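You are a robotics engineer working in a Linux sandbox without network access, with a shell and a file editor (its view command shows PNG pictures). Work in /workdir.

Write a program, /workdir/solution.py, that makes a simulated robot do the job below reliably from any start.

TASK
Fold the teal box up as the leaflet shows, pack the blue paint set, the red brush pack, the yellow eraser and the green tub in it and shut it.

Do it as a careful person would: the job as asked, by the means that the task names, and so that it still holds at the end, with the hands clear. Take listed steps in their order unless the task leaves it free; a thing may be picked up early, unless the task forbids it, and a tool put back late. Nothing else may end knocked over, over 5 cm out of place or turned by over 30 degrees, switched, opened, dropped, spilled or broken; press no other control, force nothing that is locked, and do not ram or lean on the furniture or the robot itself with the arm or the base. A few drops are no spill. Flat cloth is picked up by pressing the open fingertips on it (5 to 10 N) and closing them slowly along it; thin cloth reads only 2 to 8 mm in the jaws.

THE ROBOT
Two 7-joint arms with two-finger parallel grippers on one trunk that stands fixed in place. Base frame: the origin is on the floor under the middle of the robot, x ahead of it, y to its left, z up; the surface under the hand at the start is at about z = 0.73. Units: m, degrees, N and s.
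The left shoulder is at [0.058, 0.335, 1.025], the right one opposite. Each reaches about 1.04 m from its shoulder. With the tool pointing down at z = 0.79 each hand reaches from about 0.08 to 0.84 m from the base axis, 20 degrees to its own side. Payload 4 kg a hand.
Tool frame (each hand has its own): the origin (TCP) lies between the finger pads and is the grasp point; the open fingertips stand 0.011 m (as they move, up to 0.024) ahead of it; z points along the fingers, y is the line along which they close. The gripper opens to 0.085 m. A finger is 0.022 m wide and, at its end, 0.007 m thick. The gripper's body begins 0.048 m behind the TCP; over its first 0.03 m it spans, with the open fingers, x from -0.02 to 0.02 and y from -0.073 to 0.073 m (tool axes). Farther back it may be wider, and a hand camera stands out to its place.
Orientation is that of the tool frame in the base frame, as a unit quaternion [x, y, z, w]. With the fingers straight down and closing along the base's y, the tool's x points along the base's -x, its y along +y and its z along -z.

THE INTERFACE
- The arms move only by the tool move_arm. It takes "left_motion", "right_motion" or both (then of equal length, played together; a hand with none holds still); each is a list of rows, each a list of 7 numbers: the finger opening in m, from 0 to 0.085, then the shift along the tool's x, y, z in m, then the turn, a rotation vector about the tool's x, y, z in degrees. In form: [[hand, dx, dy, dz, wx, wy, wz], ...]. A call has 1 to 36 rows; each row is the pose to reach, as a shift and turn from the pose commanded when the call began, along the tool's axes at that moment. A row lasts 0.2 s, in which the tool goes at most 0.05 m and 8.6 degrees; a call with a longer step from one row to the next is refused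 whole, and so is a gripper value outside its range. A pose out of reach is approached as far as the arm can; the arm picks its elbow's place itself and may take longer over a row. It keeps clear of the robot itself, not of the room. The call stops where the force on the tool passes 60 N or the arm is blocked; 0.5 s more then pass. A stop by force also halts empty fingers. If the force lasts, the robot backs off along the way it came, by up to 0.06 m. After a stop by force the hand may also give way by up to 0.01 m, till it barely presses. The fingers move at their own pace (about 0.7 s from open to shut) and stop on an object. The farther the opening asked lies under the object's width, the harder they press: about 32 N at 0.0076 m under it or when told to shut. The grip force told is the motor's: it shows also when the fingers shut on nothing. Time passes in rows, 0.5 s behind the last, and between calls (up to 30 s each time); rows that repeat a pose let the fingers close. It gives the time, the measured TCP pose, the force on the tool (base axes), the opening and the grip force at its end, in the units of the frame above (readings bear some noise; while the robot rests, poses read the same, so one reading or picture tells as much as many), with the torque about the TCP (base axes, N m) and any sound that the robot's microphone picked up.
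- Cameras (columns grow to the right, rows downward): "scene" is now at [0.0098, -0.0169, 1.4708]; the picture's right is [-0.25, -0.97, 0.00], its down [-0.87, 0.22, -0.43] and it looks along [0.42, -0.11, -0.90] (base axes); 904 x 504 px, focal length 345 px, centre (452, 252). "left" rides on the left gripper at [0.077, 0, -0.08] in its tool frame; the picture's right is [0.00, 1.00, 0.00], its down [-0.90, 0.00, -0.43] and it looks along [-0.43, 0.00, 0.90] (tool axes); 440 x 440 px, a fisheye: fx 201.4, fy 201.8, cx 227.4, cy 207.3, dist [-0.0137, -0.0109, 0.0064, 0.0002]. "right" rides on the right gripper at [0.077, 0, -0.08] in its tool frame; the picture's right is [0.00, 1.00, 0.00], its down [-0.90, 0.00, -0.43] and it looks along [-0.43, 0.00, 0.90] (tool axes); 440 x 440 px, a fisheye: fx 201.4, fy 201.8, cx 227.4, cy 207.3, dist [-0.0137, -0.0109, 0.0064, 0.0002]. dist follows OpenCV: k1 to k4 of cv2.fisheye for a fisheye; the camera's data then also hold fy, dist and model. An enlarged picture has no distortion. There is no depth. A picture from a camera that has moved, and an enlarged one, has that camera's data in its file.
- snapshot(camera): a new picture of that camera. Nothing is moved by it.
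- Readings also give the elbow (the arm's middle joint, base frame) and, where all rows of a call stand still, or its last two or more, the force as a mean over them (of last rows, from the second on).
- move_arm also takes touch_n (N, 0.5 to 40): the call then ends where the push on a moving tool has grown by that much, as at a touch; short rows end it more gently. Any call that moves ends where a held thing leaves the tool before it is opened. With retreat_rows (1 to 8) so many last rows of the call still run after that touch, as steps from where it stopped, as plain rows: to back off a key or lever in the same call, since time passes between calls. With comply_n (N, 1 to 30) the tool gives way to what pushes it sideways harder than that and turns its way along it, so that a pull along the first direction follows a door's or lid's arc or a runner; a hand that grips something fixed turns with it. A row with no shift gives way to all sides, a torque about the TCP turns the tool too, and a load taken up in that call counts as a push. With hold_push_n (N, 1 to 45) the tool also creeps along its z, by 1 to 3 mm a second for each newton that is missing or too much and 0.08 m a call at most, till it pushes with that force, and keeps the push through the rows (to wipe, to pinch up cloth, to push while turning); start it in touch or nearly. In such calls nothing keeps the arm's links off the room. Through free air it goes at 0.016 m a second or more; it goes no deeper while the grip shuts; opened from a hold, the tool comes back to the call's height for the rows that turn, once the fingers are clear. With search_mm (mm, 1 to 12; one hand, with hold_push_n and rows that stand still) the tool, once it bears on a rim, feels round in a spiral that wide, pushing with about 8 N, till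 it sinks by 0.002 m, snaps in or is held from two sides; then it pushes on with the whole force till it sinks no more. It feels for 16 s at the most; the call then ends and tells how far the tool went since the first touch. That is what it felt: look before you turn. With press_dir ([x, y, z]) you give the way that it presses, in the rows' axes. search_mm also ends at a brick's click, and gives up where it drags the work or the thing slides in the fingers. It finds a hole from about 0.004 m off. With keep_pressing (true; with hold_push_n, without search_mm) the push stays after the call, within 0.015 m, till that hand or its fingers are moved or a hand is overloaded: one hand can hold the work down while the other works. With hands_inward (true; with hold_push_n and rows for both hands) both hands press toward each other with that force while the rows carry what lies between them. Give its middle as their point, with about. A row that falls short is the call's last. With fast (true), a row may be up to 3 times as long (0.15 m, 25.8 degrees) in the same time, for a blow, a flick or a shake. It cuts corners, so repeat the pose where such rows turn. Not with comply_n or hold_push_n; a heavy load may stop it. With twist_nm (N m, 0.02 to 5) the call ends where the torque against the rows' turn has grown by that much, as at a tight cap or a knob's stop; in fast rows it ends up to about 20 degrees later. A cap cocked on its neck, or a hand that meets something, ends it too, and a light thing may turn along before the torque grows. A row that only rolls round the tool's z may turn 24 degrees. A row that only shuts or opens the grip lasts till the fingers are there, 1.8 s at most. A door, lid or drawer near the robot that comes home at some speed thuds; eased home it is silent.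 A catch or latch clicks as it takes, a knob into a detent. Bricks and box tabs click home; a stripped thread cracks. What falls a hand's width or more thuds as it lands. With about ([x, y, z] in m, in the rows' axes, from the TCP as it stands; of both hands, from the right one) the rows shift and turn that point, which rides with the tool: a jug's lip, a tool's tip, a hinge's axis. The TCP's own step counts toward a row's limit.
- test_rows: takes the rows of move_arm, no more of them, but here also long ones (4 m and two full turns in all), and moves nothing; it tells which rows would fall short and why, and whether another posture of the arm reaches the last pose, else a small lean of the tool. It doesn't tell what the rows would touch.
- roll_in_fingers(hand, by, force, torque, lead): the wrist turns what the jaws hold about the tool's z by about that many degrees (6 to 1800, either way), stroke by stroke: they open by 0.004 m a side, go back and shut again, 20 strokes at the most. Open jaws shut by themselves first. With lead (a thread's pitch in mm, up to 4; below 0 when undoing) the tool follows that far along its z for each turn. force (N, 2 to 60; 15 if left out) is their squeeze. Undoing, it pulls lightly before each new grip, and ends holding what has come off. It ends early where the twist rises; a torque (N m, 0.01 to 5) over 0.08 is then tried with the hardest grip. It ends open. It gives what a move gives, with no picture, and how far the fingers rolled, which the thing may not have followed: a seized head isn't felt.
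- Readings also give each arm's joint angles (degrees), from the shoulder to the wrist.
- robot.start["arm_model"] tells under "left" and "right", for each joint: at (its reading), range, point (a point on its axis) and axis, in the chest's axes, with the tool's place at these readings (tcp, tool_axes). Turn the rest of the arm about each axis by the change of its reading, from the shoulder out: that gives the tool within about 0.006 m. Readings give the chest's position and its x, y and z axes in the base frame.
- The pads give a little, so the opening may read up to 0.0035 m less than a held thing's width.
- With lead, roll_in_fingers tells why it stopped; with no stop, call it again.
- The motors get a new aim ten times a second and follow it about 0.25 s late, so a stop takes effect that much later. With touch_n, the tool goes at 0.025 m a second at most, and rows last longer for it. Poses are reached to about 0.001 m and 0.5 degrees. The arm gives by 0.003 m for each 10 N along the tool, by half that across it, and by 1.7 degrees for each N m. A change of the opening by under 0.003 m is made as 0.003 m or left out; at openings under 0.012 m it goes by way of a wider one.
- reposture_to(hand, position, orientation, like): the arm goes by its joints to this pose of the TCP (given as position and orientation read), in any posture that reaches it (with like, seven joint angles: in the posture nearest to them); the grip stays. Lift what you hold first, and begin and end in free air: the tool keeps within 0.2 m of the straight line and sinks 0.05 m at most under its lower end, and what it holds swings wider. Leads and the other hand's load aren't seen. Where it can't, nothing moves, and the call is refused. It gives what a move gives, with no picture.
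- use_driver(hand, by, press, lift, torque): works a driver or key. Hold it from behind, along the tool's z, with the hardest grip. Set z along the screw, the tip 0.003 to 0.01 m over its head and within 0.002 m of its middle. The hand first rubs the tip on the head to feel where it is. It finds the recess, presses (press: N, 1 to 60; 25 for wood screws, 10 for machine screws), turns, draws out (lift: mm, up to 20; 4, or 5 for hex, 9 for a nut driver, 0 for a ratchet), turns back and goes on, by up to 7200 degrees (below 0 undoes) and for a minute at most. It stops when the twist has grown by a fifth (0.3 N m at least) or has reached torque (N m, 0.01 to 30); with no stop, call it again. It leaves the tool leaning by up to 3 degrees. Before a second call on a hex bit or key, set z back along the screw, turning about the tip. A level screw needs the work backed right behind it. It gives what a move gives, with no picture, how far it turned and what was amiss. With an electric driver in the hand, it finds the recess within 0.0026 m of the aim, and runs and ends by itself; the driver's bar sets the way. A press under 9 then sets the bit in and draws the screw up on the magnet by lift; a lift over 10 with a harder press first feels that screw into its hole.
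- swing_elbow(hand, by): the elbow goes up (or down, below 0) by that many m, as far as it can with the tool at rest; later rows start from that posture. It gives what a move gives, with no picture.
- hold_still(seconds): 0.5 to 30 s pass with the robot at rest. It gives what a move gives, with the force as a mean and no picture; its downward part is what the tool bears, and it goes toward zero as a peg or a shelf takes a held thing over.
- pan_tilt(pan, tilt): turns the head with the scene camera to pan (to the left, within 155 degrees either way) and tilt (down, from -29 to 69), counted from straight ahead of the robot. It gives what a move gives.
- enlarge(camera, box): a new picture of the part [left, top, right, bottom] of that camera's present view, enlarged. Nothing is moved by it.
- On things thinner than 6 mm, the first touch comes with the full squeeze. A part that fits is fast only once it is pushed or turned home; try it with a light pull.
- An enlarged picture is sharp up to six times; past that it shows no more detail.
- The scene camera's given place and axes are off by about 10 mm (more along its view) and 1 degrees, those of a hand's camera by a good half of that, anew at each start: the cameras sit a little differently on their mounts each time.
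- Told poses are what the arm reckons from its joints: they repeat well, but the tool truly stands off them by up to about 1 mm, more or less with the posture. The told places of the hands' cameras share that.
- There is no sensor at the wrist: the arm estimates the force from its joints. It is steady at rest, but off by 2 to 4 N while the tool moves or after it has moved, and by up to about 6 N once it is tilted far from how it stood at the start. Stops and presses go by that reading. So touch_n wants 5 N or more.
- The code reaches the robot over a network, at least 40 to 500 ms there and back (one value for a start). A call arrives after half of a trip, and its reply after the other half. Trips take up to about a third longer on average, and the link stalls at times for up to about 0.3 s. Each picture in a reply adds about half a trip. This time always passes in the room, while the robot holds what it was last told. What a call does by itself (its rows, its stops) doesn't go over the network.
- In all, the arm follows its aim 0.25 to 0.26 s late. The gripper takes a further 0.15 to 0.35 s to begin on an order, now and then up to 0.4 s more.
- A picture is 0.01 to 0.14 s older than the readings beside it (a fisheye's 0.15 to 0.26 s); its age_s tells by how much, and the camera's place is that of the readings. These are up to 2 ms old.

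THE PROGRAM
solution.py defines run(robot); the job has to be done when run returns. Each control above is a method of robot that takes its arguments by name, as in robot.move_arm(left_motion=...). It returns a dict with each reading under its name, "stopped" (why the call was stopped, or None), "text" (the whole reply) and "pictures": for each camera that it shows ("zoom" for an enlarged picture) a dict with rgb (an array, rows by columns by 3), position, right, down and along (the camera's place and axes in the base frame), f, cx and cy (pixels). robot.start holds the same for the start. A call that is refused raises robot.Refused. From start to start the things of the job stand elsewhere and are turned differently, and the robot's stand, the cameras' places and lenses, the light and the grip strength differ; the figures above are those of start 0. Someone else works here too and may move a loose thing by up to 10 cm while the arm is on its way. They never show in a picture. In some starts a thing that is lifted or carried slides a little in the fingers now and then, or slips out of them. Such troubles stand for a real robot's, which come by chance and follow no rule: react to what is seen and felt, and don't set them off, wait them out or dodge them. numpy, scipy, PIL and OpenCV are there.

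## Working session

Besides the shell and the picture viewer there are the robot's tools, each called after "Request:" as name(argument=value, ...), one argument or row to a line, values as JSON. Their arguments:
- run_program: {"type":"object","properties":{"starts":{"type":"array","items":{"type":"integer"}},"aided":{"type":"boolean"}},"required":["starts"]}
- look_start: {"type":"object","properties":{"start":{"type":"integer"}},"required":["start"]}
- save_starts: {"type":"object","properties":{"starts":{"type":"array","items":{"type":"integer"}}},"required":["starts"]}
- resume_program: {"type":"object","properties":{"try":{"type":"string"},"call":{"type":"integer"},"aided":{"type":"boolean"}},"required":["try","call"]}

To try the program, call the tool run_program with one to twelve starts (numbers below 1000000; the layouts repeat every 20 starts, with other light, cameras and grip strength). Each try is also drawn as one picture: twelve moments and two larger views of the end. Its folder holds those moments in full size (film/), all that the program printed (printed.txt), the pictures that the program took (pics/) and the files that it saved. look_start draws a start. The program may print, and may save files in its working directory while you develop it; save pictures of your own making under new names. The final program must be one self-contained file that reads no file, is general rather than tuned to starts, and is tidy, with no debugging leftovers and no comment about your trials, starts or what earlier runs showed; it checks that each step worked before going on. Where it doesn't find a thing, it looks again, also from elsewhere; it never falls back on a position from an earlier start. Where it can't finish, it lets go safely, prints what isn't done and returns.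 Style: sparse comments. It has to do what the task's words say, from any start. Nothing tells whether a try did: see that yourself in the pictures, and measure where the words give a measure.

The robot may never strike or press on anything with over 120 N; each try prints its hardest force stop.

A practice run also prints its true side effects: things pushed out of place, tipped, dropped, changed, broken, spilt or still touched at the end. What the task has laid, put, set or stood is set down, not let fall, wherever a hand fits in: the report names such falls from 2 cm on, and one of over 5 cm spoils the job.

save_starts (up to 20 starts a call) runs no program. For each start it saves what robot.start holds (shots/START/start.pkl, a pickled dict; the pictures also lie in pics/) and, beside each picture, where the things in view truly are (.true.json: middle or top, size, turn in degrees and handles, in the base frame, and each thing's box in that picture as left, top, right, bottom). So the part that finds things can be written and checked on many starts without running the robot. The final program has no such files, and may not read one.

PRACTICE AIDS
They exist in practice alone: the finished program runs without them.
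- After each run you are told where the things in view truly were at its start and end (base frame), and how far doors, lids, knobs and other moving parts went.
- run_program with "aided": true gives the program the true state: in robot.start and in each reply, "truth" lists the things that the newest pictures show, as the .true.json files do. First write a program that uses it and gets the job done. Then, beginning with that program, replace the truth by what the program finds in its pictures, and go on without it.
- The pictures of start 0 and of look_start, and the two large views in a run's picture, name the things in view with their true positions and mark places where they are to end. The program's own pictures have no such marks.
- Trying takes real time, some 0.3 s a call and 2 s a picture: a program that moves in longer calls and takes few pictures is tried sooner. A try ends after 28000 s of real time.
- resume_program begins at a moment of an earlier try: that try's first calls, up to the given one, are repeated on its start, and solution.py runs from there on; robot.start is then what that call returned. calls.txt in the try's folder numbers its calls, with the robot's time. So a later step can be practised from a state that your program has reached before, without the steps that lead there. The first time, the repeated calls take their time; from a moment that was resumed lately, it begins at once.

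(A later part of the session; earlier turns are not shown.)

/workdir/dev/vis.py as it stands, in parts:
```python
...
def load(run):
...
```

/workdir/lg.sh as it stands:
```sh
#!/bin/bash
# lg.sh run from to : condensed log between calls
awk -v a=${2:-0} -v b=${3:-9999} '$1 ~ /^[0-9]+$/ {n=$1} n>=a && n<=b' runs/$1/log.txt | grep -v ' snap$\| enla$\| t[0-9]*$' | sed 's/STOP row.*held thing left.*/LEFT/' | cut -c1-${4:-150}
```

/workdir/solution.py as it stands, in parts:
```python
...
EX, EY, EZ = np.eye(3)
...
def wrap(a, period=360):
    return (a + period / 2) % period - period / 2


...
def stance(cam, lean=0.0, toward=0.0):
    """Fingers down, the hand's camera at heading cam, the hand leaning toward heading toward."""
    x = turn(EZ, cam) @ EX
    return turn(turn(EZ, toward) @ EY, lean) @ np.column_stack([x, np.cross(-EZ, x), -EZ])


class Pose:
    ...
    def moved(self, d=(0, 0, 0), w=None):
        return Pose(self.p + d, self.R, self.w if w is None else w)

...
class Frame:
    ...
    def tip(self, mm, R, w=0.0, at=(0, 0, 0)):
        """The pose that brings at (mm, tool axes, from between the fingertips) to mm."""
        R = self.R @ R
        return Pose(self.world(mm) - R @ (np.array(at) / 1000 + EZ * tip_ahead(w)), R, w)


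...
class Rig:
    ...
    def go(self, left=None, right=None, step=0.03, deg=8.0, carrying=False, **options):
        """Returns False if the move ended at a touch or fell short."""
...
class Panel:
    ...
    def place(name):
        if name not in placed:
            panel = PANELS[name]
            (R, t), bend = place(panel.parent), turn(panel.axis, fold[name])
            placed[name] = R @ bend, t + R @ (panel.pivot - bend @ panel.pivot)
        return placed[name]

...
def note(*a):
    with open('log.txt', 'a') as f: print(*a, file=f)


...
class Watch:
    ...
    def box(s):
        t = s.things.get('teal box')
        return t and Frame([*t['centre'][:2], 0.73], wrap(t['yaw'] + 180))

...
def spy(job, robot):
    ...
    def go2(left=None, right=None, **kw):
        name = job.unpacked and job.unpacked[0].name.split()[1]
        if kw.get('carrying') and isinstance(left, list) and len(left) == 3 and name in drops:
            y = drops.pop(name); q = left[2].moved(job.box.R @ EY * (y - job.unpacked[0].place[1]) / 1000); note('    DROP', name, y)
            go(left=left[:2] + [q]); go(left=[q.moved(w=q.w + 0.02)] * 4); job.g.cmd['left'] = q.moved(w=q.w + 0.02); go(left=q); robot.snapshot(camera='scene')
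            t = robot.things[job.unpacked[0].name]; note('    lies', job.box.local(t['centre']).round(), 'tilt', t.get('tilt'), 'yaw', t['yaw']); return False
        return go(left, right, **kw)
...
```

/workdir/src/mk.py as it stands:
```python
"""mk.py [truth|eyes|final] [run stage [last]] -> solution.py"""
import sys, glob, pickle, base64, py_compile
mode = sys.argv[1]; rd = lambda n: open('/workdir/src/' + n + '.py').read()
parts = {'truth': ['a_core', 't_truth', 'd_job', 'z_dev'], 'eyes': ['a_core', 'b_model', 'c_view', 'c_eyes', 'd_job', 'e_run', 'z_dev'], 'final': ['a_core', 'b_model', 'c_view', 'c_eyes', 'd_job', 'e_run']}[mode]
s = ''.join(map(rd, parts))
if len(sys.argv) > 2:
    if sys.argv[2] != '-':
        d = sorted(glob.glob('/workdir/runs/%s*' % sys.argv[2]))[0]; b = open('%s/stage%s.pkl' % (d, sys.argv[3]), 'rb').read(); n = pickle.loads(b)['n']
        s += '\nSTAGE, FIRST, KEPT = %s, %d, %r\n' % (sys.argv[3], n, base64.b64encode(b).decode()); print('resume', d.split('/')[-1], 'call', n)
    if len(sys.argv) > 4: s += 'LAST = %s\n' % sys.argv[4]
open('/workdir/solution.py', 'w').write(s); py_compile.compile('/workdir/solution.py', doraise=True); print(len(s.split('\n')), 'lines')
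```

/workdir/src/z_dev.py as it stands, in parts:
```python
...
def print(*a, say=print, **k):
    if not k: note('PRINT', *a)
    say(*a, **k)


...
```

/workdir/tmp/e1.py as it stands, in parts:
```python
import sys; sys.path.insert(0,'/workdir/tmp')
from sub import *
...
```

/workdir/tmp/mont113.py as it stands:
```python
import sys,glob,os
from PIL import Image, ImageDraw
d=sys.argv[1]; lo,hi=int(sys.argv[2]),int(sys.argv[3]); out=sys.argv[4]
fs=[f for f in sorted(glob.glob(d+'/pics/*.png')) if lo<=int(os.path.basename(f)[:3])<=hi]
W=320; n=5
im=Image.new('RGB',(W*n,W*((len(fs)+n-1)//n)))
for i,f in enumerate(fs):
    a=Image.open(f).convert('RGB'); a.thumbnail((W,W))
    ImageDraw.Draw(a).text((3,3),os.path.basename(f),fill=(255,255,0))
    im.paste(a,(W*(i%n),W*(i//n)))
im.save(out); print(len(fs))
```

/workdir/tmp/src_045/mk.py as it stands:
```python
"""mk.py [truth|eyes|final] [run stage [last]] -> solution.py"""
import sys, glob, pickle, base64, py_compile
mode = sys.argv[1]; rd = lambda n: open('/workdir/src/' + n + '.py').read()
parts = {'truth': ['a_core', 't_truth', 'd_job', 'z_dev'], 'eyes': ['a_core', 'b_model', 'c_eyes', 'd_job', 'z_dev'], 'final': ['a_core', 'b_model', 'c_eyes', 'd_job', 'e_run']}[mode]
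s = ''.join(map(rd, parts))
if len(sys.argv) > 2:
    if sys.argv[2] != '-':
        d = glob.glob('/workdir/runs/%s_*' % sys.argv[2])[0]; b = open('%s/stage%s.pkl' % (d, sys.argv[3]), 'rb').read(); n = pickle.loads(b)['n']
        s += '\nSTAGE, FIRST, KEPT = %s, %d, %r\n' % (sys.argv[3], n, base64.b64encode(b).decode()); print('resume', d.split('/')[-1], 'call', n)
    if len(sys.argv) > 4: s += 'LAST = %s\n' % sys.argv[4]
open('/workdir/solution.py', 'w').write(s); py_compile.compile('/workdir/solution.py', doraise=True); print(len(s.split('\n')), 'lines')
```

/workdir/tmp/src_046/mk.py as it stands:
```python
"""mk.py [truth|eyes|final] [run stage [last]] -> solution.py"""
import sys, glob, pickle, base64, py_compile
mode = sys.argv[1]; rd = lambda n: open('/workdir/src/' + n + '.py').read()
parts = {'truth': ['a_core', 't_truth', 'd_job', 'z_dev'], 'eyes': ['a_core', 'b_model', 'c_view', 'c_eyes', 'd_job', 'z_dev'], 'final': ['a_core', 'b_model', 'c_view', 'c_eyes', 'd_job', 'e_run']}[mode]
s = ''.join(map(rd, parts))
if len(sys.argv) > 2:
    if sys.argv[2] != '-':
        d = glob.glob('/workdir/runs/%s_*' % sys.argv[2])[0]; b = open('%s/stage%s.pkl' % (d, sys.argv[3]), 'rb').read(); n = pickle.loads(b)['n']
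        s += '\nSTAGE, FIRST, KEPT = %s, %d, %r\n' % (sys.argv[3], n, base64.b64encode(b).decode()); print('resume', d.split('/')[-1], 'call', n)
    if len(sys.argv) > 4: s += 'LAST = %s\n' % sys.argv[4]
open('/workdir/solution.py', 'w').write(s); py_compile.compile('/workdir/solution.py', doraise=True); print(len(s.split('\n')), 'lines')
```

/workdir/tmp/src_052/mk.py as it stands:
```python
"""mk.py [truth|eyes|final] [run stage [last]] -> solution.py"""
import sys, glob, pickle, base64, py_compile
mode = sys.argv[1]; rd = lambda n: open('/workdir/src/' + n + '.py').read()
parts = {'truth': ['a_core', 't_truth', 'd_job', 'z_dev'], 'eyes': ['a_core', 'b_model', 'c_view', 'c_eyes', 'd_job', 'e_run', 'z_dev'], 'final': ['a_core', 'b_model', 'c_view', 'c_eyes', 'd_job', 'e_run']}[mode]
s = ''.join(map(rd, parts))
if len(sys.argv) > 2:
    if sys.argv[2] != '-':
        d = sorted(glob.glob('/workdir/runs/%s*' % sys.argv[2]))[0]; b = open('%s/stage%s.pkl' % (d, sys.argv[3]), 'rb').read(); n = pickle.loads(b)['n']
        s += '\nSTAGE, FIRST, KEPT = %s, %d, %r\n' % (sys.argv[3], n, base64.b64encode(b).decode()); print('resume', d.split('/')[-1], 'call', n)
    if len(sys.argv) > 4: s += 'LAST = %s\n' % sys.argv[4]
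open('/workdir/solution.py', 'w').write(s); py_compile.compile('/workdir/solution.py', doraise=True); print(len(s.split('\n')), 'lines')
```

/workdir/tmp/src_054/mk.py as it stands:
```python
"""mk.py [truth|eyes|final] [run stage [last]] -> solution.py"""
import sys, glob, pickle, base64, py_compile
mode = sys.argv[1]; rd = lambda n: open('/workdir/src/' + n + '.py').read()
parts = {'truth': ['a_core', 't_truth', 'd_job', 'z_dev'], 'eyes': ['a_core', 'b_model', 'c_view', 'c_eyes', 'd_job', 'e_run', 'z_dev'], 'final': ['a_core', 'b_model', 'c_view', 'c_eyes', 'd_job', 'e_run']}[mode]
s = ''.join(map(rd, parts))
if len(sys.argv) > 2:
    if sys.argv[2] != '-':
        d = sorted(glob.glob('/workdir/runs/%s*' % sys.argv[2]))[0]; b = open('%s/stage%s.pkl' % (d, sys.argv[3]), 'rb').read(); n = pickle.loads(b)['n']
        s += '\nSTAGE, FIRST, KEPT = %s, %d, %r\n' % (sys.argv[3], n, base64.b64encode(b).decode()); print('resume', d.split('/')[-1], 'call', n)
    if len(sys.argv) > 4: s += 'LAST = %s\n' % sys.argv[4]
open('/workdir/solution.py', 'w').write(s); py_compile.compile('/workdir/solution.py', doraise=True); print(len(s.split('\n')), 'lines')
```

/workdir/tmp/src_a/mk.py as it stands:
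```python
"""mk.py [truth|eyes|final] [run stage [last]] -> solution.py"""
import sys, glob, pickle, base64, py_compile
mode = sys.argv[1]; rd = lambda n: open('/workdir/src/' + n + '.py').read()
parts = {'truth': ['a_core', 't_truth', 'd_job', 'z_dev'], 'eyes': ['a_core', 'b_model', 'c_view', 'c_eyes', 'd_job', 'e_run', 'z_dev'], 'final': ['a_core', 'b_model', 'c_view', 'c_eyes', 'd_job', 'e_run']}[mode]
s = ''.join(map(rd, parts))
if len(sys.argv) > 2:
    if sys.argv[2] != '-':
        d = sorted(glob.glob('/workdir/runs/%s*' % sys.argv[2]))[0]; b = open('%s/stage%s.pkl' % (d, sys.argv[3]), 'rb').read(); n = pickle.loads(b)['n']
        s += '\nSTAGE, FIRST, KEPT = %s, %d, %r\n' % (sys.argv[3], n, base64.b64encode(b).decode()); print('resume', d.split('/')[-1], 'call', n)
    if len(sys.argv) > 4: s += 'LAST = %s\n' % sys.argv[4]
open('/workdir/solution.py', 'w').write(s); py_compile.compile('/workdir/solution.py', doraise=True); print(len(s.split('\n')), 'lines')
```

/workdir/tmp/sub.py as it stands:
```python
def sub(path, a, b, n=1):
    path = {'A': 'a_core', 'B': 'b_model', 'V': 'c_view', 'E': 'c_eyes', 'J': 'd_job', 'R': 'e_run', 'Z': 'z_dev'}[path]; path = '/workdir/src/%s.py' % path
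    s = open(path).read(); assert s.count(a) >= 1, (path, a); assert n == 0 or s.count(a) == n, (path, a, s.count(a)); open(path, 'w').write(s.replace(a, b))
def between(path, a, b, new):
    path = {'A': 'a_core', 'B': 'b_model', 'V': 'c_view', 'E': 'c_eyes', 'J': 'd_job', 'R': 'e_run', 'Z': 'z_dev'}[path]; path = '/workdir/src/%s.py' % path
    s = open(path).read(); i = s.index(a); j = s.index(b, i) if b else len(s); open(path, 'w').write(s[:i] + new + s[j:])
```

```bash
cd /workdir; ./lg.sh 073_start37 0 9999 140 | head -190; python3 tmp/mont113.py runs/073_start37 0 999 tmp/m.png
```

```text
249 :0 t616 T93 F90 I86 EF+ 90 EF- 90 S+ 90 S- 90 P67 EB+ 92 EB- 91
250 restore:1583 snap box(-2,-0 y-0 t0)
== stage 7 pack (after call 250)
251 stand_by:1217 t619 L24(-0,170,110.1) w49.6
253 swing:208 t622 L2(92,564,103.5) e(92,394,-7) w49.6 W+ 88 W- 86 L17 B11
254 swing:209 t624 L2(91,566,102.4) w39.4
255 pack2:1618 t627 L2(91,567,18.9) e(-1,2,1) w39.4
256 pack2:1618 t631 L2(73,522,102.7) w39.4
257 stand_by:1217 t634 L14(0,171,109.5) w39.4
    PUSHED red brush pack [ 1. 53. 21.]
    good m0.6 red brush pack [ 60. 497.] z12 err [-3.  3.] y1 foot12
260 swing:208 t641 L4(59,497,109.1) e(53,329,-1) w39.4
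261 swing:209 t642 L4(60,497,109.7) w43.5
    good m0.4 red brush pack [ 63. 492.] z12 err [ 1. -2.] y1 foot12
    good m1.7 blue paint set [ 49. 453.] z12 err [ 3. -2.] y-1 foot12
    good m1.0 yellow eraser [-31. 375.] z12 err [-2. -7.] y4 foot12
    good m0.2 green tub [ 51. 347.] z12 err [ 2. -3.] y26 foot12
263 make_room:1269 t644 L4(142,465,56.8) w0.0 g24
264 make_room:1270 t647 L4(142,465,20.7) w0.0 g25
265 make_room:1271 t649 L4(76,492,21.7) w0.0 g25
266 stand_by:1217 t653 L-6(1,170,108.8) w0.0 g25
267 set_elbow:215 t655 L12(1,170,108.1) w0.0 g24
    good m0.9 red brush pack [ -6. 523.] z12 err [-4.  3.] y1 foot12
269 swing:208 t660 L4(-7,523,107.3) e(-13,356,-1) w0.0 g24
270 swing:209 t662 L4(-6,523,110.8) w43.9
    good m0.5 red brush pack [ -1. 517.] z12 err [ 1. -3.] y-0 foot12
    good m0.5 blue paint set [ 48. 453.] z12 err [ 2. -2.] y1 foot12
    good m1.1 yellow eraser [-29. 375.] z12 err [ 1. -7.] y2 foot12
    good m0.2 green tub [ 51. 347.] z12 err [ 3. -2.] y20 foot12
272 make_room:1269 t664 L4(78,489,57.2) w0.0 g24
273 make_room:1270 t666 L4(78,490,21.2) w0.0 g24
274 make_room:1271 t668 L4(73,492,21.9) w0.0 g24
275 stand_by:1217 t671 L-6(0,170,110.0) w0.0 g24
276 set_elbow:215 t673 L12(0,169,109.5) w0.0 g24
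    good m0.9 red brush pack [ -9. 524.] z12 err [-3.  3.] y1 foot12
278 swing:208 t678 L4(-10,524,107.6) e(-15,356,-3) w0.0 g24
279 swing:209 t680 L4(-10,524,109.9) w44.5
    good m0.6 red brush pack [ -5. 518.] z12 err [ 1. -3.] y-0 foot12
    good m0.5 blue paint set [ 48. 454.] z12 err [ 2. -2.] y1 foot12
    good m1.2 yellow eraser [-30. 375.] z12 err [ 0. -7.] y3 foot12
    good m0.3 green tub [ 51. 348.] z12 err [ 3. -2.] y24 foot12
281 pick:1310 t682 L4(-5,518,58.8) w33.7
282 pick:1311 t685 L6(-5,518,18.9) w33.7
283 pick:1314 t686 L6(-5,518,18.5) w25.5 g11
285 put:1328 t692 L-24(-3,-57,71.8) e(-3,0,-0) w25.5 g11 box(-1,-1 y-0 t0)
287 put:1332 t694 L-24(-3,-56,71.3) e(-3,1,-1) w25.5 g11
    held red brush pack [ -3. -61.] z66 err [ 2. -4.] y0 foot64
289 put:1338 t695 L-24(-3,-57,67.9) e(-3,-0,-1) w25.5 g11
290 put:1339 t698 L-26(-2,-57,9.9) e(-2,-0,1) w25.5 g11
291 release:1293 t700 L-26(-3,-56,98.5) e(-3,1,-1) w30.9
    good m0.4 red brush pack [ -4. -61.] z3 err [ 1. -3.] y0 foot3
293 stand_by:1217 t703 L-16(-2,170,109.6) e(-2,0,-0) w30.9
294 set_elbow:215 t706 L12(-2,170,110.0) w31.3
295 stand_by:1217 t707 L12(0,171,109.7) w30.9
297 swing:208 t711 L4(-21,482,102.4) e(-21,311,-7) w30.9
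298 swing:209 t713 L4(-21,482,101.7) w0.0 g24
299 pack2:1618 t715 L4(-21,481,18.8) w0.0 g24
300 pack2:1618 t719 L4(0,473,102.3) w0.0 g24
301 stand_by:1217 t722 L0(0,170,110.7) w0.0 g24
    PUSHED blue paint set [22. 11. 22.]
303 stand_by:1217 t723 L0(0,170,109.0) w0.0 g23
305 swing:208 t726 L2(83,486,100.2) e(83,316,-9) w0.0 g24
306 swing:209 t727 L2(83,486,101.9) w40.1
307 pack2:1618 t730 L2(83,486,18.0) w40.1
308 pack2:1618 t734 L2(64,439,102.2) w40.1
309 stand_by:1217 t737 L14(0,169,111.3) w40.1
    PUSHED blue paint set [ 22. -39.  22.]
    good m1.1 blue paint set [ 46. 403.] z12 err [-3.  3.] y0 foot12
312 swing:208 t741 L4(45,403,106.8) e(45,233,-5) w40.1
313 swing:209 t743 L4(46,403,113.1) w70.0
    good m0.4 blue paint set [ 49. 397.] z12 err [ 0. -3.] y1 foot12
    good m0.6 yellow eraser [-31. 378.] z12 err [-3. -3.] y-3 foot12
    good m0.5 green tub [ 51. 345.] z12 err [ 1. -3.] y22 foot12
315 make_room:1269 t745 L4(120,372,56.5) w0.0 g24
316 make_room:1270 t747 L4(120,372,23.9) w0.0 g24
317 make_room:1271 t748 L4(106,378,23.6) w0.0 g24
318 stand_by:1217 t751 L0(-1,170,108.6) w0.0 g24
    good m1.3 blue paint set [ 35. 407.] z12 err [-2.  3.] y1 foot12
320 swing:208 t754 L4(35,407,105.1) e(36,237,-4) w0.0 g24
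321 swing:209 t756 L4(35,406,113.2) w70.7
    good m0.5 blue paint set [ 38. 401.] z12 err [ 1. -3.] y1 foot12
    good m0.8 yellow eraser [-32. 377.] z12 err [-3. -4.] y-2 foot12
    good m0.5 green tub [ 51. 346.] z12 err [ 2. -3.] y25 foot12
323 pick:1310 t758 L4(37,401,60.4) w59.5
324 pick:1311 t760 L4(37,401,19.6) w59.5
325 pick:1314 t762 L4(37,401,18.3) w52.0 g18
327 put:1328 t767 L-2(-0,-3,72.3) w52.0 g18
329 put:1332 t768 L-2(-0,-3,72.7) w52.0 g17
    held blue paint set [-0. -6.] z66 err [ 2. -4.] y-0 foot66
331 put:1338 t769 L-2(-0,-3,68.9) w52.0 g17
332 put:1339 t772 L-2(-1,-3,9.5) w52.0 g17
333 release:1293 t775 L-2(-0,-3,100.4) w57.5
    good m0.4 blue paint set [-1. -5.] z3 err [ 1. -3.] y-0 foot3
335 stand_by:1217 t778 L0(-0,170,110.1) w57.5
336 stand_by:1217 t779 L-2(1,170,109.9) w57.5
338 swing:208 t782 L4(-66,396,106.5) e(-66,225,-3) w57.5
339 swing:209 t783 L2(-67,395,102.2) w0.0 g22
340 pack2:1618 t785 L2(-67,396,17.6) w0.0 g22
341 pack2:1618 t789 L4(-29,380,102.4) w0.0 g22
342 stand_by:1217 t792 L0(-1,170,108.0) e(-1,-1,-2) w0.0 g22
    PUSHED yellow eraser [ -4. -86.  21.]
    good m0.6 yellow eraser [  4. 367.] z12 err [-2.  2.] y-0 foot12
345 swing:208 t800 L4(4,367,106.4) e(5,198,-2) w0.0 g23
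346 swing:209 t801 L4(4,367,112.3) w62.6
    good m0.5 yellow eraser [  5. 367.] z12 err [-1.  1.] y1 foot12
    good m1.2 green tub [ 49. 351.] z12 err [0. 3.] y28 foot12
348 make_room:1269 t803 L4(14,402,56.6) w0.0 g23
349 make_room:1270 t805 L4(14,402,20.7) w0.0 g24
350 make_room:1271 t807 L2(2,371,20.7) w0.0 g24
351 stand_by:1217 t811 L-18(-0,170,109.1) w0.0 g23
352 set_elbow:215 t814 L12(0,170,109.0) w0.0 g23
    good m0.3 yellow eraser [ -6. 337.] z12 err [-1.  1.] y1 foot12
354 swing:208 t822 L4(-6,337,106.4) e(-6,167,-3) w0.0 g24
355 swing:209 t823 L4(-6,337,112.1) w61.9
    good m0.4 yellow eraser [ -6. 336.] z12 err [-1.  0.] y-0 foot12
    good m1.0 green tub [ 48. 350.] z12 err [-1.  2.] y24 foot12
357 pick:1310 t825 L4(-6,336,59.4) w50.7
358 pick:1311 t827 L4(-6,336,19.4) w50.7
359 pick:1314 t829 L4(-6,336,18.6) w43.2 g8
361 put:1328 t833 L0(-28,48,72.3) w43.2 g8
363 put:1332 t836 L0(-29,47,72.2) w43.2 g8
    held yellow eraser [-33.  46.] z66 err [-4. -1.] y1 foot65
365 put:1338 t837 L0(-29,47,68.8) w43.2 g9
366 put:1339 t840 L0(-29,47,9.6) w43.2 g8
367 release:1293 t843 L0(-29,47,99.7) w49.0
    good m0.5 yellow eraser [-31.  47.] z3 err [-2. -1.] y1 foot3
369 stand_by:1217 t846 L-16(-0,170,109.7) w49.0
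370 set_elbow:215 t849 L12(-0,170,109.2) w49.0
    good m0.4 green tub [ 46. 351.] z12 err [-3.  2.] y20 foot12
372 swing:208 t856 L2(46,351,119.6) e(46,181,10) w49.0
373 swing:209 t857 L2(46,351,120.5) w54.1
    good m0.8 green tub [ 47. 350.] z12 err [-1.  2.] y27 foot12
375 pick:1310 t859 L2(47,350,69.7) w54.1
376 pick:1311 t862 L4(47,350,30.0) w53.7
377 pick:1314 t863 L4(47,351,27.2) w36.0 g16
379 put:1328 t867 L4(30,47,80.9) w36.0 g17
381 put:1332 t869 L4(30,47,81.3) w36.0 g17
    held (unseen) green tub [29. 47.] z66 err [-0.  2.] y-71 foot66
383 put:1338 t870 L4(30,47,77.4) w36.0 g17
384 put:1339 t873 L4(30,47,18.2) w36.0 g17
385 release:1293 t876 L2(29,48,107.9) w40.8
    good m0.9 green tub [28. 47.] z3 err [-2.  1.] y13 foot3
387 stand_by:1217 t879 L-14(0,170,109.6) w40.8
388 set_elbow:215 t882 L12(1,170,109.9) w40.8
41
```

```bash
cd /workdir
cat > tmp/e2.py <<'E'
import sys; sys.path.insert(0,'/workdir/tmp')
from sub import *
sub('Z','''        if kw.get('carrying') and isinstance(left, list) and len(left) == 3 and name in drops:
            y = drops.pop(name); q = left[2].moved(job.box.R @ EY * (y - job.unpacked[0].place[1]) / 1000); note('    DROP', name, y)
            go(left=left[:2] + [q]);''','''        if kw.get('carrying') and isinstance(left, list) and len(left) == 3 and drops.get(name):
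            y = drops[name].pop(0); note('    DROP', name, y)
            if isinstance(y, tuple):
                b = robot.things['starter goods board']; F = Frame([*b['centre'][:2], job.box.o[2]], b['yaw'])
                q = F.tip([y[0], y[1], 66], stance(min((y[2], y[2] + 180), key=lambda c: abs(wrap(c + F.yaw)))), left[0].w); left = left[:1]
            else: q = left[2].moved(job.box.R @ EY * (y - job.unpacked[0].place[1]) / 1000)
            go(left=left[:2] + [q]);''')
E
python3 tmp/e2.py; python3 src/mk.py eyes 068_start37 7 9; echo "DROPS = dict(brush=[(0,-157,0),(0,12,0)], paint=[(0,-170,0), 125], eraser=[58])" >> solution.py; python3 -m py_compile solution.py
```

```text
resume 068_start37 call 248
1647 lines
```

Request:
resume_program(
  try="068_start37",
  call=248,
  aided=true,
)

```text
start 37: the program ran to its end; ended at 978 s after 184 calls; force stops 0; side effects: none; picture: runs/074_start37/film.png
truly, at the start (base frame, m): teal box middle [0.498, -0.18, 0.731], turned -155.0 degrees; blue paint set middle [0.508, 0.255, 0.752], turned -22.0 degrees; teal box inside top [0.498, -0.181, 0.733], turned -155.0 degrees; red brush pack middle [0.541, 0.336, 0.751], turned -22.0 degrees; yellow eraser middle [0.432, 0.181, 0.751], turned -22.0 degrees; green tub middle [0.51, 0.149, 0.76], turned -22.0 degrees; teal box left side middle [0.595, -0.135, 0.731], turned to -0.0 degrees (shut 90.0, open 0.0); teal box front wall middle [0.451, -0.077, 0.731], turned to -0.0 degrees (shut 90.0, open 0.0); teal box left front ear middle [0.548, -0.033, 0.731], turned to -0.0 degrees (shut 90.0, open 0.0); teal box back wall middle [0.545, -0.282, 0.731], turned to -0.0 degrees (shut 90.0, open 0.0); teal box wall top middle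 [0.439, -0.051, 0.731], turned to -0.0 degrees (shut 90.0, open 0.0); teal box right side middle [0.4, -0.224, 0.731], turned to -0.0 degrees (shut 90.0, open 0.0); teal box left back ear middle [0.642, -0.237, 0.731], turned to 0.0 degrees (shut 90.0, open 0.0); teal box inner wall middle [0.427, -0.025, 0.731], turned to -0.0 degrees (shut 90.0, open 0.0); teal box right front ear middle [0.354, -0.122, 0.731], turned to -0.0 degrees (shut 90.0, open 0.0); starter goods board middle [0.503, 0.244, 0.736], turned -22.0 degrees
truly, at the end (base frame, m): teal box middle [0.463, -0.196, 0.731], turned -179.0 degrees; blue paint set middle [0.463, -0.198, 0.743], turned 1.0 degrees; teal box inside top [0.463, -0.197, 0.733], turned -179.0 degrees; red brush pack middle [0.463, -0.253, 0.742], turned 1.0 degrees; yellow eraser middle [0.434, -0.146, 0.742], turned 0.0 degrees; green tub middle [0.49, -0.148, 0.751], turned -7.0 degrees; teal box wall top middle [0.462, -0.112, 0.782], turned to 91.3 degrees (shut 90.0, open 0.0); teal box front wall middle [0.462, -0.109, 0.757], turned to 89.4 degrees (shut 90.0, open 0.0); teal box inner wall middle [0.462, -0.116, 0.757], turned to 87.9 degrees (shut 90.0, open 0.0); teal box lid flap middle [0.462, -0.119, 0.756], turned to 87.7 degrees (shut 90.0, open 0.0); teal box right front ear middle [0.41, -0.113, 0.757], turned to 89.6 degrees (shut 90.0, open 0.0); teal box back wall middle [0.464, -0.282, 0.757], turned to 89.6 degrees (shut 90.0, open 0.0); teal box right back ear middle [0.411, -0.28, 0.757], turned to 89.6 degrees (shut 90.0, open 0.0); teal box left back ear middle [0.517, -0.278, 0.757], turned to 89.6 degrees (shut 90.0, open 0.0); teal box lid middle [0.463, -0.201, 0.78], turned to 92.4 degrees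 (shut 90.0, open 0.0); teal box right lid wing middle [0.385, -0.199, 0.76], turned to 88.0 degrees (shut 90.0, open 0.0)
truly, parts that move: teal box left side turns from 90 (shut) to 0 (open) degrees: -0 at the start, -0 to 89.9 on the way, 89.3 at the end; teal box front wall turns from 90 (shut) to 0 (open) degrees: -0 at the start, -0 to 89.5 on the way, 89.4 at the end; teal box left front ear turns from 90 (shut) to 0 (open) degrees: -0 at the start, -0 to 89.6 on the way, 89.6 at the end; teal box back wall turns from 90 (shut) to 0 (open) degrees: -0 at the start, -0 to 90.5 on the way, 89.6 at the end; teal box wall top turns from 90 (shut) to 0 (open) degrees: -0 at the start, -0 to 92.8 on the way, 91.3 at the end; teal box right side turns from 90 (shut) to 0 (open) degrees: -0 at the start, -0 to 89.9 on the way, 89.9 at the end; teal box left back ear turns from 90 (shut) to 0 (open) degrees: 0 at the start, 0 to 91.9 on the way, 89.6 at the end; teal box inner wall turns from 90 (shut) to 0 (open) degrees: -0 at the start, -0 to 87.9 on the way, 87.9 at the end
```

```bash
cd /workdir; ./lg.sh 074_start37 0 9999 140 | grep -v 'swing:\|stand_by\|set_elbow\|shut:\|release' | head -150; python3 tmp/mont113.py runs/074_start37 0 999 tmp/m.png
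```

```text
249 :0 t616 T93 F90 I86 S+ 90 S- 90 P67 EB+ 92 EB- 91 W+ 88 W- 86
250 restore:1583 snap box(-2,-0 y-0 t0)
== stage 7 pack (after call 250)
251 locate:1225 enla EF- 90
    good m0.3 red brush pack [ 76. 540.] z12 err [-3.  3.] y0 foot12
    good m0.5 red brush pack [ 80. 535.] z12 err [ 1. -2.] y0 foot12
    good m1.2 blue paint set [ 48. 450.] z12 err [ 1. -6.] y2 foot12
    good m0.6 yellow eraser [-31. 374.] z12 err [-1. -8.] y4 foot12
    good m0.4 green tub [ 51. 347.] z12 err [ 3. -3.] y22 foot12
255 pick:1310 t630 L4(80,535,60.1) w43.5
256 pick:1311 t632 L6(81,535,19.5) w43.5
257 pick:1314 t633 L6(81,535,17.8) w25.5 g10
    DROP brush (0, -157, 0)
259 put:1328 t637 L-2(-18,297,65.6) w25.5 g9 box(-1,-1 y-0 t0)
260 put:1328 t638 L-2(-17,298,67.8) w42.2
261 put:1328 t640 L-2(-17,298,66.0) w22.1
    lies [-21. 299.   9.] tilt 0 yaw -19.0
    good m0.3 red brush pack [-22. 300.] z0 err [-1.  2.] y0 foot0
    good m0.5 red brush pack [-20. 296.] z0 err [ 0. -3.] y0 foot0
    good m0.6 blue paint set [ 48. 456.] z12 err [0. 2.] y-0 foot12
    good m2.0 yellow eraser [-27. 381.] z12 err [ 1. -0.] y-1 foot12
    good m0.8 green tub [ 51. 349.] z12 err [2. 0.] y21 foot12
269 pick:1310 t651 L2(-21,296,47.6) w43.9
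270 pick:1311 t653 L0(-22,295,14.9) e(-1,-1,7) w43.9 STOP row 2 left: force on tool changed by as much
271 pick:1313 t654 L0(-20,296,16.1) w43.9
272 pick:1314 t656 L0(-19,296,14.7) w25.5 g11
    DROP brush (0, 12, 0)
274 put:1328 t659 L10(48,455,65.3) w25.5 g11
275 put:1328 t661 L10(48,455,67.8) w42.2
276 put:1328 t662 L10(48,455,65.9) w22.1
    lies [ 44. 456.  42.] tilt 0 yaw -22.0
    good m0.5 red brush pack [ 54. 466.] z12 err [10. 10.] y1 foot33
    good m3.5 red brush pack [ 44. 453.] z12 err [ 0. -4.] y-0 foot33
    good m1.6 blue paint set [ 48. 453.] z12 err [ 1. -2.] y2 foot12
    good m0.8 yellow eraser [-31. 374.] z12 err [-2. -6.] y2 foot12
    good m0.9 green tub [ 72. 395.] z12 err [ 2. -4.] y11 foot12
    good m3.3 red brush pack [ 43. 454.] z12 err [-1. -2.] y1 foot33
    good m2.4 blue paint set [ 46. 453.] z12 err [-1. -2.] y3 foot12
    good m0.8 yellow eraser [-32. 376.] z12 err [-3. -5.] y1 foot12
    good m0.5 green tub [ 71. 396.] z12 err [ 0. -3.] y10 foot12
285 pick:1310 t675 L4(43,454,58.6) w33.3
286 pick:1311 t677 L4(43,454,35.9) e(-0,-0,17) w33.3 STOP row 2 left: force on tool changed by as much
287 pick:1313 t678 L4(43,454,37.3) w33.3
288 pick:1314 t679 L4(43,454,37.5) w25.5 g12
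290 put:1328 t685 L-18(-1,-57,71.1) w25.5 g11
292 put:1332 t686 L-18(-1,-57,71.2) w25.5 g12
293 put:1334 snap EF+ 90
    held red brush pack [  0. -60.] z66 err [ 2. -4.] y0 foot66
294 put:1338 t688 L-18(-1,-57,67.6) w25.5 g12
295 put:1339 t691 L-18(-1,-57,8.1) w25.5 g11
    good m0.4 red brush pack [ -0. -59.] z3 err [ 1. -2.] y0 foot3
    good m1.5 blue paint set [ 44. 459.] z12 err [-3.  3.] y3 foot12
    good m0.4 blue paint set [ 49. 452.] z12 err [ 1. -4.] y1 foot12
    good m1.0 yellow eraser [-29. 373.] z12 err [-1. -7.] y2 foot12
    good m0.5 green tub [ 73. 395.] z12 err [ 2. -3.] y18 foot12
    good m0.4 blue paint set [ 50. 451.] z12 err [ 2. -4.] y1 foot12
    good m1.6 yellow eraser [-28. 373.] z12 err [ 0. -8.] y3 foot12
    good m0.4 green tub [ 73. 395.] z12 err [ 3. -4.] y8 foot12
306 pick:1310 t709 L4(50,451,62.7) w70.0
307 pick:1311 t711 L4(49,451,22.8) w70.0
308 pick:1314 t713 L4(49,451,18.7) w52.0 g18
    DROP paint (0, -170, 0)
310 put:1328 t716 L4(-22,286,66.2) w52.0 g18
311 put:1328 t718 L4(-23,286,70.4) w68.3
312 put:1328 t719 L4(-23,286,65.8) w48.3
    lies [-26. 288.  10.] tilt 0 yaw -24.0
    good m0.7 blue paint set [-26. 290.] z0 err [-0.  2.] y0 foot0
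    good m0.5 blue paint set [-24. 285.] z0 err [ 1. -3.] y1 foot0
    good m2.2 yellow eraser [-27. 381.] z12 err [2. 1.] y-2 foot12
    good m0.7 green tub [ 71. 396.] z12 err [1. 1.] y6 foot12
319 pick:1310 t727 L12(-25,285,49.8) w70.4
320 pick:1311 t729 L10(-25,285,12.0) F(-1,2,5) w71.1
321 pick:1314 t730 L10(-22,289,11.8) e(2,4,5) F(1,6,13) w52.0 g18
    DROP paint 125
323 put:1328 t734 L8(1,125,71.4) w52.0 g17
324 put:1328 t736 L8(0,125,75.1) e(0,-0,-2) w68.3
325 put:1328 t737 L8(0,125,70.4) e(0,-0,-2) w48.3
    lies [ -3. 128.  10.] tilt 0 yaw 4.0
    good m1.5 blue paint set [ -2. 129.] z0 err [2. 1.] y1 foot0
    good m0.4 blue paint set [  0. 125.] z0 err [ 3. -2.] y1 foot0
    good m0.6 yellow eraser [-30. 384.] z12 err [-1.  4.] y1 foot12
    good m2.1 green tub [ 69. 395.] z12 err [-1.  0.] y14 foot12
331 clear_wall:1277 t744 L2(-30,440,286.7) w0.0 g23
333 lead:1091 t749 R26(-16,83,74.3) w36.0
334 lead:1092 t750 R26(-15,83,34.0) w36.0
335 lead:1093 t752 R26(-15,83,33.0) w9.5 g30
336 lead:1095 t755 R26(-15,83,33.1) w9.5 g30
337 lead:1097 t761 R24(2,-332,298.9) w40.5
    good m1.3 blue paint set [ -3. 150.] z0 err [1. 1.] y1 foot0
    good m0.4 blue paint set [ -2. 146.] z0 err [ 2. -3.] y0 foot0
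    good m0.5 yellow eraser [-32. 384.] z12 err [-2.  4.] y-0 foot12
    good m1.1 green tub [ 70. 400.] z12 err [1. 6.] y11 foot12
343 pick:1310 t770 L8(-2,146,47.9) w58.8
344 pick:1311 t773 L8(-2,146,7.0) w58.8
345 pick:1314 t774 L8(-2,146,5.7) w52.0 g18
347 put:1328 t778 L8(0,-3,70.5) e(0,-0,-2) w52.0 g17
349 put:1332 t779 L8(0,-3,71.6) w52.0 g17
    held blue paint set [ 1. -7.] z66 err [ 2. -4.] y1 foot66
351 put:1338 t780 L8(0,-3,68.5) w52.0 g18
352 put:1339 t783 L8(1,-3,8.9) w52.0 g17
    good m0.4 blue paint set [ 1. -6.] z3 err [ 2. -3.] y0 foot3
    good m0.4 yellow eraser [-32. 382.] z12 err [-2.  2.] y-1 foot12
    good m0.4 yellow eraser [-31. 381.] z12 err [-1.  1.] y-1 foot12
    good m1.8 green tub [ 69. 395.] z12 err [1. 1.] y14 foot12
360 pick:1310 t800 L4(-32,381,61.9) w62.6
361 pick:1311 t802 L4(-32,382,22.0) w62.6
362 pick:1314 t804 L4(-32,382,18.5) w43.2 g8
    DROP eraser 58
364 put:1328 t809 L-2(-29,58,71.2) w43.2 g8
365 put:1328 t811 L-2(-28,58,74.1) w59.5
366 put:1328 t812 L-2(-28,58,70.5) w39.4
    lies [-28.  59.  12.] tilt 0 yaw 0.0
    good m0.7 yellow eraser [-26.  57.] z3 err [ 2. -2.] y3 foot3
    good m0.4 yellow eraser [-29.  58.] z3 err [-1. -1.] y-0 foot3
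    good green tub None 
374 pick:1310 t827 L12(-30,57,50.8) w50.7
375 pick:1311 t829 L12(-30,57,10.8) w50.7
376 pick:1314 t831 L12(-30,57,9.7) w43.2 g8
378 put:1328 t833 L14(-28,46,73.5) w43.2 g9
380 put:1332 t835 L14(-28,47,72.9) w43.2 g8
    held yellow eraser [-31.  49.] z66 err [-2. -1.] y-0 foot66
382 put:1338 t836 L14(-28,47,69.2) w43.2 g9
383 put:1339 t839 L14(-28,46,9.4) w43.2 g8
    good m0.5 yellow eraser [-31.  48.] z3 err [-2. -1.] y0 foot3
    good m0.3 green tub [ 66. 397.] z12 err [-3.  3.] y7 foot12
    good m0.7 green tub [ 67. 396.] z12 err [-1.  2.] y11 foot12
392 pick:1310 t858 L4(68,396,69.8) w53.7
393 pick:1311 t860 L2(68,396,29.7) w53.7
394 pick:1314 t862 L2(67,396,27.0) w35.7 g17
396 put:1328 t866 L2(27,47,81.1) e(-2,1,-0) w35.7 g17
398 put:1332 t868 L2(27,47,82.0) e(-2,0,1) w35.7 g17
    held (unseen) green tub [29. 47.] z66 err [3. 0.] y-82 foot67
400 put:1338 t869 L2(27,47,78.5) e(-2,1,1) w35.7 g17
401 put:1339 t872 L2(27,47,18.2) e(-2,0,0) w35.7 g17
    good m0.8 green tub [25. 48.] z3 err [-2.  2.] y7 foot3
== stage 8 shut (after call 405)
    saw B 10/10 L 17/17 P 67/67 W- 87/86 W+ 88/88
    saw S- 89/90 S+ 91/90
410 ease_side:1383 t889 L30(81,-5,36.5) w29.6
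411 ease_side:1384 t890 L30(81,-5,35.4) w3.1 g25
412 ease_side:1385 t894 L-90(80,-5,110.4) w29.9 box(1,-2 y-0 t0)
    saw B 87/90 L 98/92
429 :0 t947 box(-0,-2 y-0 t0)
END 0.5 B 89.6 L 92.4 P 87.7 W- 88.0 W+ 87.6 S- 89.9 S+ 89.3 lid z 50.0
END 30 B 89.6 L 92.4 P 87.7 W- 88.0 W+ 87.6 S- 89.9 S+ 89.3 lid z 50.0
57
```

```bash
cd /workdir; ./lg.sh 074_start37 404 418 160; grep -a -c ease_side runs/0[67]*/log.txt | grep -v ':0'; grep -a -h -B1 -A3 'ease_side' runs/06[1-9]*/log.txt | cut -c1-110 | head -70; python3 - <<'E'
import pickle,numpy as np
idx=pickle.load(open('runs/074_start37/index.pkl','rb'))
for e in idx[-6:]: print(e['n'],e['name'],e['where'][-3:],np.round(e['last']['left_joint angles']),np.round(e['last']['left_elbow'],2))
E
```

```text
404 stand_by:1217 t878 L-14(-2,170,110.7) w40.8
405 set_elbow:215 t881 L12(-1,170,111.1) w40.8
== stage 8 shut (after call 405)
    saw B 10/10 L 17/17 P 67/67 W- 87/86 W+ 88/88
    saw S- 89/90 S+ 91/90
409 stand_by:1217 t885 L10(-0,170,109.3) w40.8
410 ease_side:1383 t889 L30(81,-5,36.5) w29.6
411 ease_side:1384 t890 L30(81,-5,35.4) w3.1 g25
412 ease_side:1385 t894 L-90(80,-5,110.4) w29.9 box(1,-2 y-0 t0)
413 stand_by:1217 t897 L8(-1,170,110.2) w29.9
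414 shut:1407 t902 L18(-1,98,31.0) w59.8 R14(-1,-341,60.0) w0.0 g20
415 shut:1409 t906 R12(-0,-208,159.7) w0.0 g20 box(1,1 y-0 t0) L28
416 shut:1410 t910 R34(-0,-138,39.1) w0.0 g20 L26 B41
417 shut:1412 t913 R14(-0,-93,57.6) w0.0 g20 B90
runs/061_start51/log.txt:3
runs/062_start32/log.txt:3
runs/062_start34/log.txt:3
runs/064_start32/log.txt:6
runs/064_start36/log.txt:3
runs/064_start41/log.txt:6
runs/064_start44/log.txt:3
runs/064_start46/log.txt:3
runs/065_start32/log.txt:3
runs/066_start32/log.txt:3
runs/067_start32/log.txt:3
runs/068_start22/log.txt:3
runs/068_start37/log.txt:3
runs/068_start48/log.txt:3
runs/068_start49/log.txt:3
runs/068_start52/log.txt:3
runs/068_start67/log.txt:3
runs/074_start37/log.txt:3
292 stand_by:1163 t749 L12(0,170,110.4) w40.9
293 ease_side:1307 t753 L30(-83,-4,34.5) e(-2,1,-1) w29.5 B9
294 ease_side:1308 t754 L30(-83,-5,35.7) w3.2 g18 box(-2,-1 y0 t0)
295 ease_side:1309 t758 L28(-83,-6,109.5) w30.1 box(-4,-1 y0 t0)
296 stand_by:1163 t762 L12(-1,170,109.7) w30.1
297 shut:1318 enla
    saw B 10/9 L 13/15 P 72/72 W- 87/86 W+ 87/86
--
323 stand_by:1163 t751 L12(-0,170,110.6) w41.6
324 ease_side:1307 t755 L30(81,-4,35.8) w29.6
325 ease_side:1308 t756 L30(81,-4,35.2) w2.7 g40 box(-0,-1 y-0 t0)
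326 ease_side:1309 t760 L-90(81,-4,109.0) w30.0 box(2,0 y-0 t0)
327 stand_by:1163 t763 L4(0,171,110.7) w30.0
328 shut:1318 enla
    saw B 11/11 L 20/20 P 72/72 W- 89/88 W+ 88/88
--
300 stand_by:1163 t776 L12(1,170,110.5) w40.6
301 ease_side:1307 t780 L32(81,-5,35.5) w29.4
302 ease_side:1308 t781 L32(81,-5,34.8) w2.9 g28
303 ease_side:1309 t785 L-90(82,-5,109.4) w30.1 box(2,-1 y-0 t0)
304 stand_by:1163 t789 L4(-1,170,109.8) w30.1
305 shut:1318 enla
    saw B 13/12 L 17/17 P 72/73 W- 88/88 W+ 88/88
--
328 stand_by:1170 t736 L12(-0,169,110.1) w40.8
329 ease_side:1314 t740 L30(-80,-4,34.7) w30.0
330 ease_side:1315 t741 L30(-80,-4,34.0) e(1,1,-2) w2.7 g40 box(2,-1 y-0 t0)
331 ease_side:1316 t745 L30(-81,-5,109.2) w30.0
332 stand_by:1170 t748 L10(0,171,110.0) w30.0
333 stand_by:1170 t749 L10(0,169,109.9) w30.0
334 ease_side:1314 t753 L30(80,-5,35.4) w30.0
335 ease_side:1315 t754 L30(80,-4,35.6) w2.7 g40 box(-1,-1 y-0 t0)
336 ease_side:1316 t758 L-90(81,-5,109.6) w30.0 box(1,-1 y-0 t0) B10
337 stand_by:1170 t762 L4(-0,170,109.7) w30.0
338 shut:1325 enla
    saw B 11/10 L 19/20 P 73/72 W- 89/88 W+ 88/88
--
325 stand_by:1170 t853 L12(1,170,110.1) w40.7
326 ease_side:1314 t857 L30(-83,-5,37.4) w29.6
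327 ease_side:1315 t859 L30(-82,-5,36.8) w3.0 g23
328 ease_side:1316 t864 L30(-82,-4,111.5) e(-0,1,2) w30.0 box(-3,-0 y-1 t0)
329 stand_by:1170 t867 L12(-1,170,110.0) w30.0
330 shut:1325 enla
    saw B 14/13 L 17/18 P 73/72 W- 88/87 W+ 87/87
--
333 stand_by:1170 t782 L12(1,169,111.0) w40.7
334 ease_side:1314 t786 L30(-82,-5,34.1) e(-0,0,-2) w29.6
335 ease_side:1315 t788 L30(-82,-5,33.9) e(-0,0,-2) w3.0 g40
336 ease_side:1316 t792 L30(-82,-5,107.8) e(-0,0,-2) w30.0
337 stand_by:1170 t795 L12(-1,171,110.0) w30.0
338 stand_by:1170 t796 L12(0,170,109.3) w30.0
339 ease_side:1314 t800 L28(81,-5,35.7) w30.0
340 ease_side:1315 t802 L28(81,-5,35.2) w2.7 g40
341 ease_side:1316 t808 L-90(80,-4,107.2) e(-2,1,-3) w30.0 B10
342 stand_by:1170 t811 L-36(-2,170,109.8) e(-2,0,-0) w30.0
343 set_elbow:212 t815 L12(-2,170,110.0) w30.0
344 shut:1325 enla
--
311 stand_by:1170 t730 L10(0,170,110.0) w40.8
312 ease_side:1314 t733 L32(82,-5,37.3) w29.6
313 ease_side:1315 t735 L32(82,-5,36.5) w2.7 g25
314 ease_side:1316 t738 L34(82,-4,111.4) w29.9 box(2,0 y0 t0)
315 stand_by:1170 t742 L12(-0,170,109.7) w29.9
316 shut:1325 enla
    saw B 11/12 L 18/17 P 72/73 W- 89/88 W+ 88/88
--
324 stand_by:1170 t724 L12(0,169,110.3) w41.5
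325 ease_side:1314 t728 L32(-82,-5,36.0) w30.5
326 ease_side:1315 t729 L32(-82,-4,35.1) w2.9 g31
327 ease_side:1316 t733 L32(-82,-4,109.8) w30.0 box(-3,1 y0 t0)
406 zoom ['look', 'find_box', 'zoom'] [ 33.  42. -14.  82.  11.  58. -50.] [0.3  0.18 1.34]
407 zoom ['look', 'find_box', 'zoom'] [ 33.  42. -14.  82.  11.  58. -50.] [0.3  0.18 1.34]
408 zoom ['look', 'find_box', 'zoom'] [ 33.  42. -14.  82.  11.  58. -50.] [0.3  0.18 1.34]
428 zoom ['look', 'find_box', 'zoom'] [ 20.  33. -18.  93.  -3.  47. -34.] [0.27 0.26 1.38]
430 scene ['_run_code', '<module>', 'run'] [ 20.  33. -18.  93.  -3.  47. -34.] [0.27 0.26 1.38]
432 scene ['_run_code', '<module>', 'run'] [ 20.  33. -18.  93.  -3.  47. -34.] [0.27 0.26 1.38]
```

View /workdir/runs/074_start37/film.png

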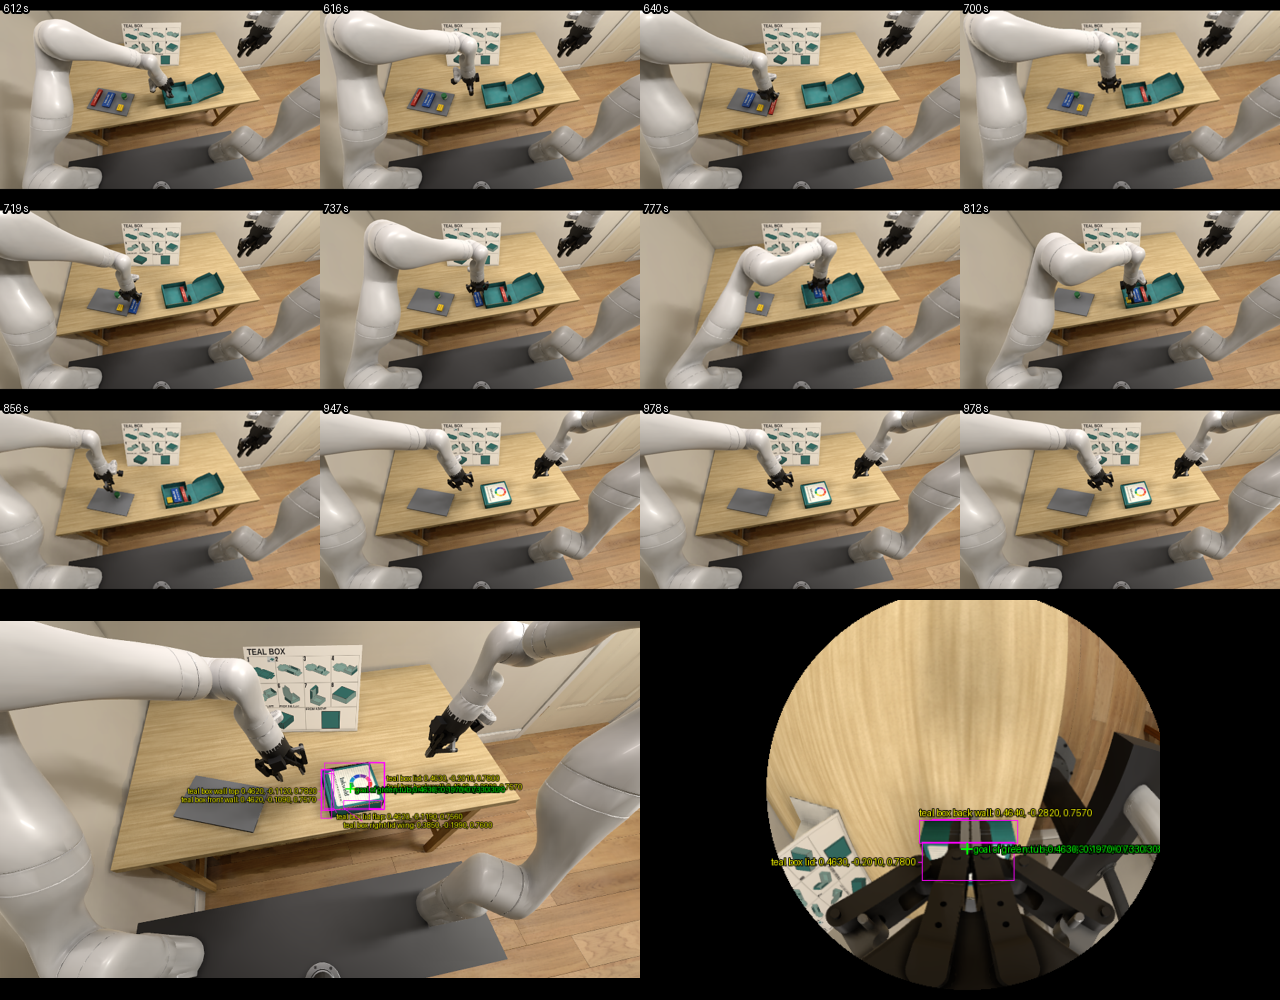

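```bash
cd /workdir; python3 src/mk.py eyes 068_start37 7 9; echo "DROPS = dict(brush=[60], paint=[47], tub=[118])" >> solution.py; python3 -m py_compile solution.py
```

```text
resume 068_start37 call 248
1647 lines
```

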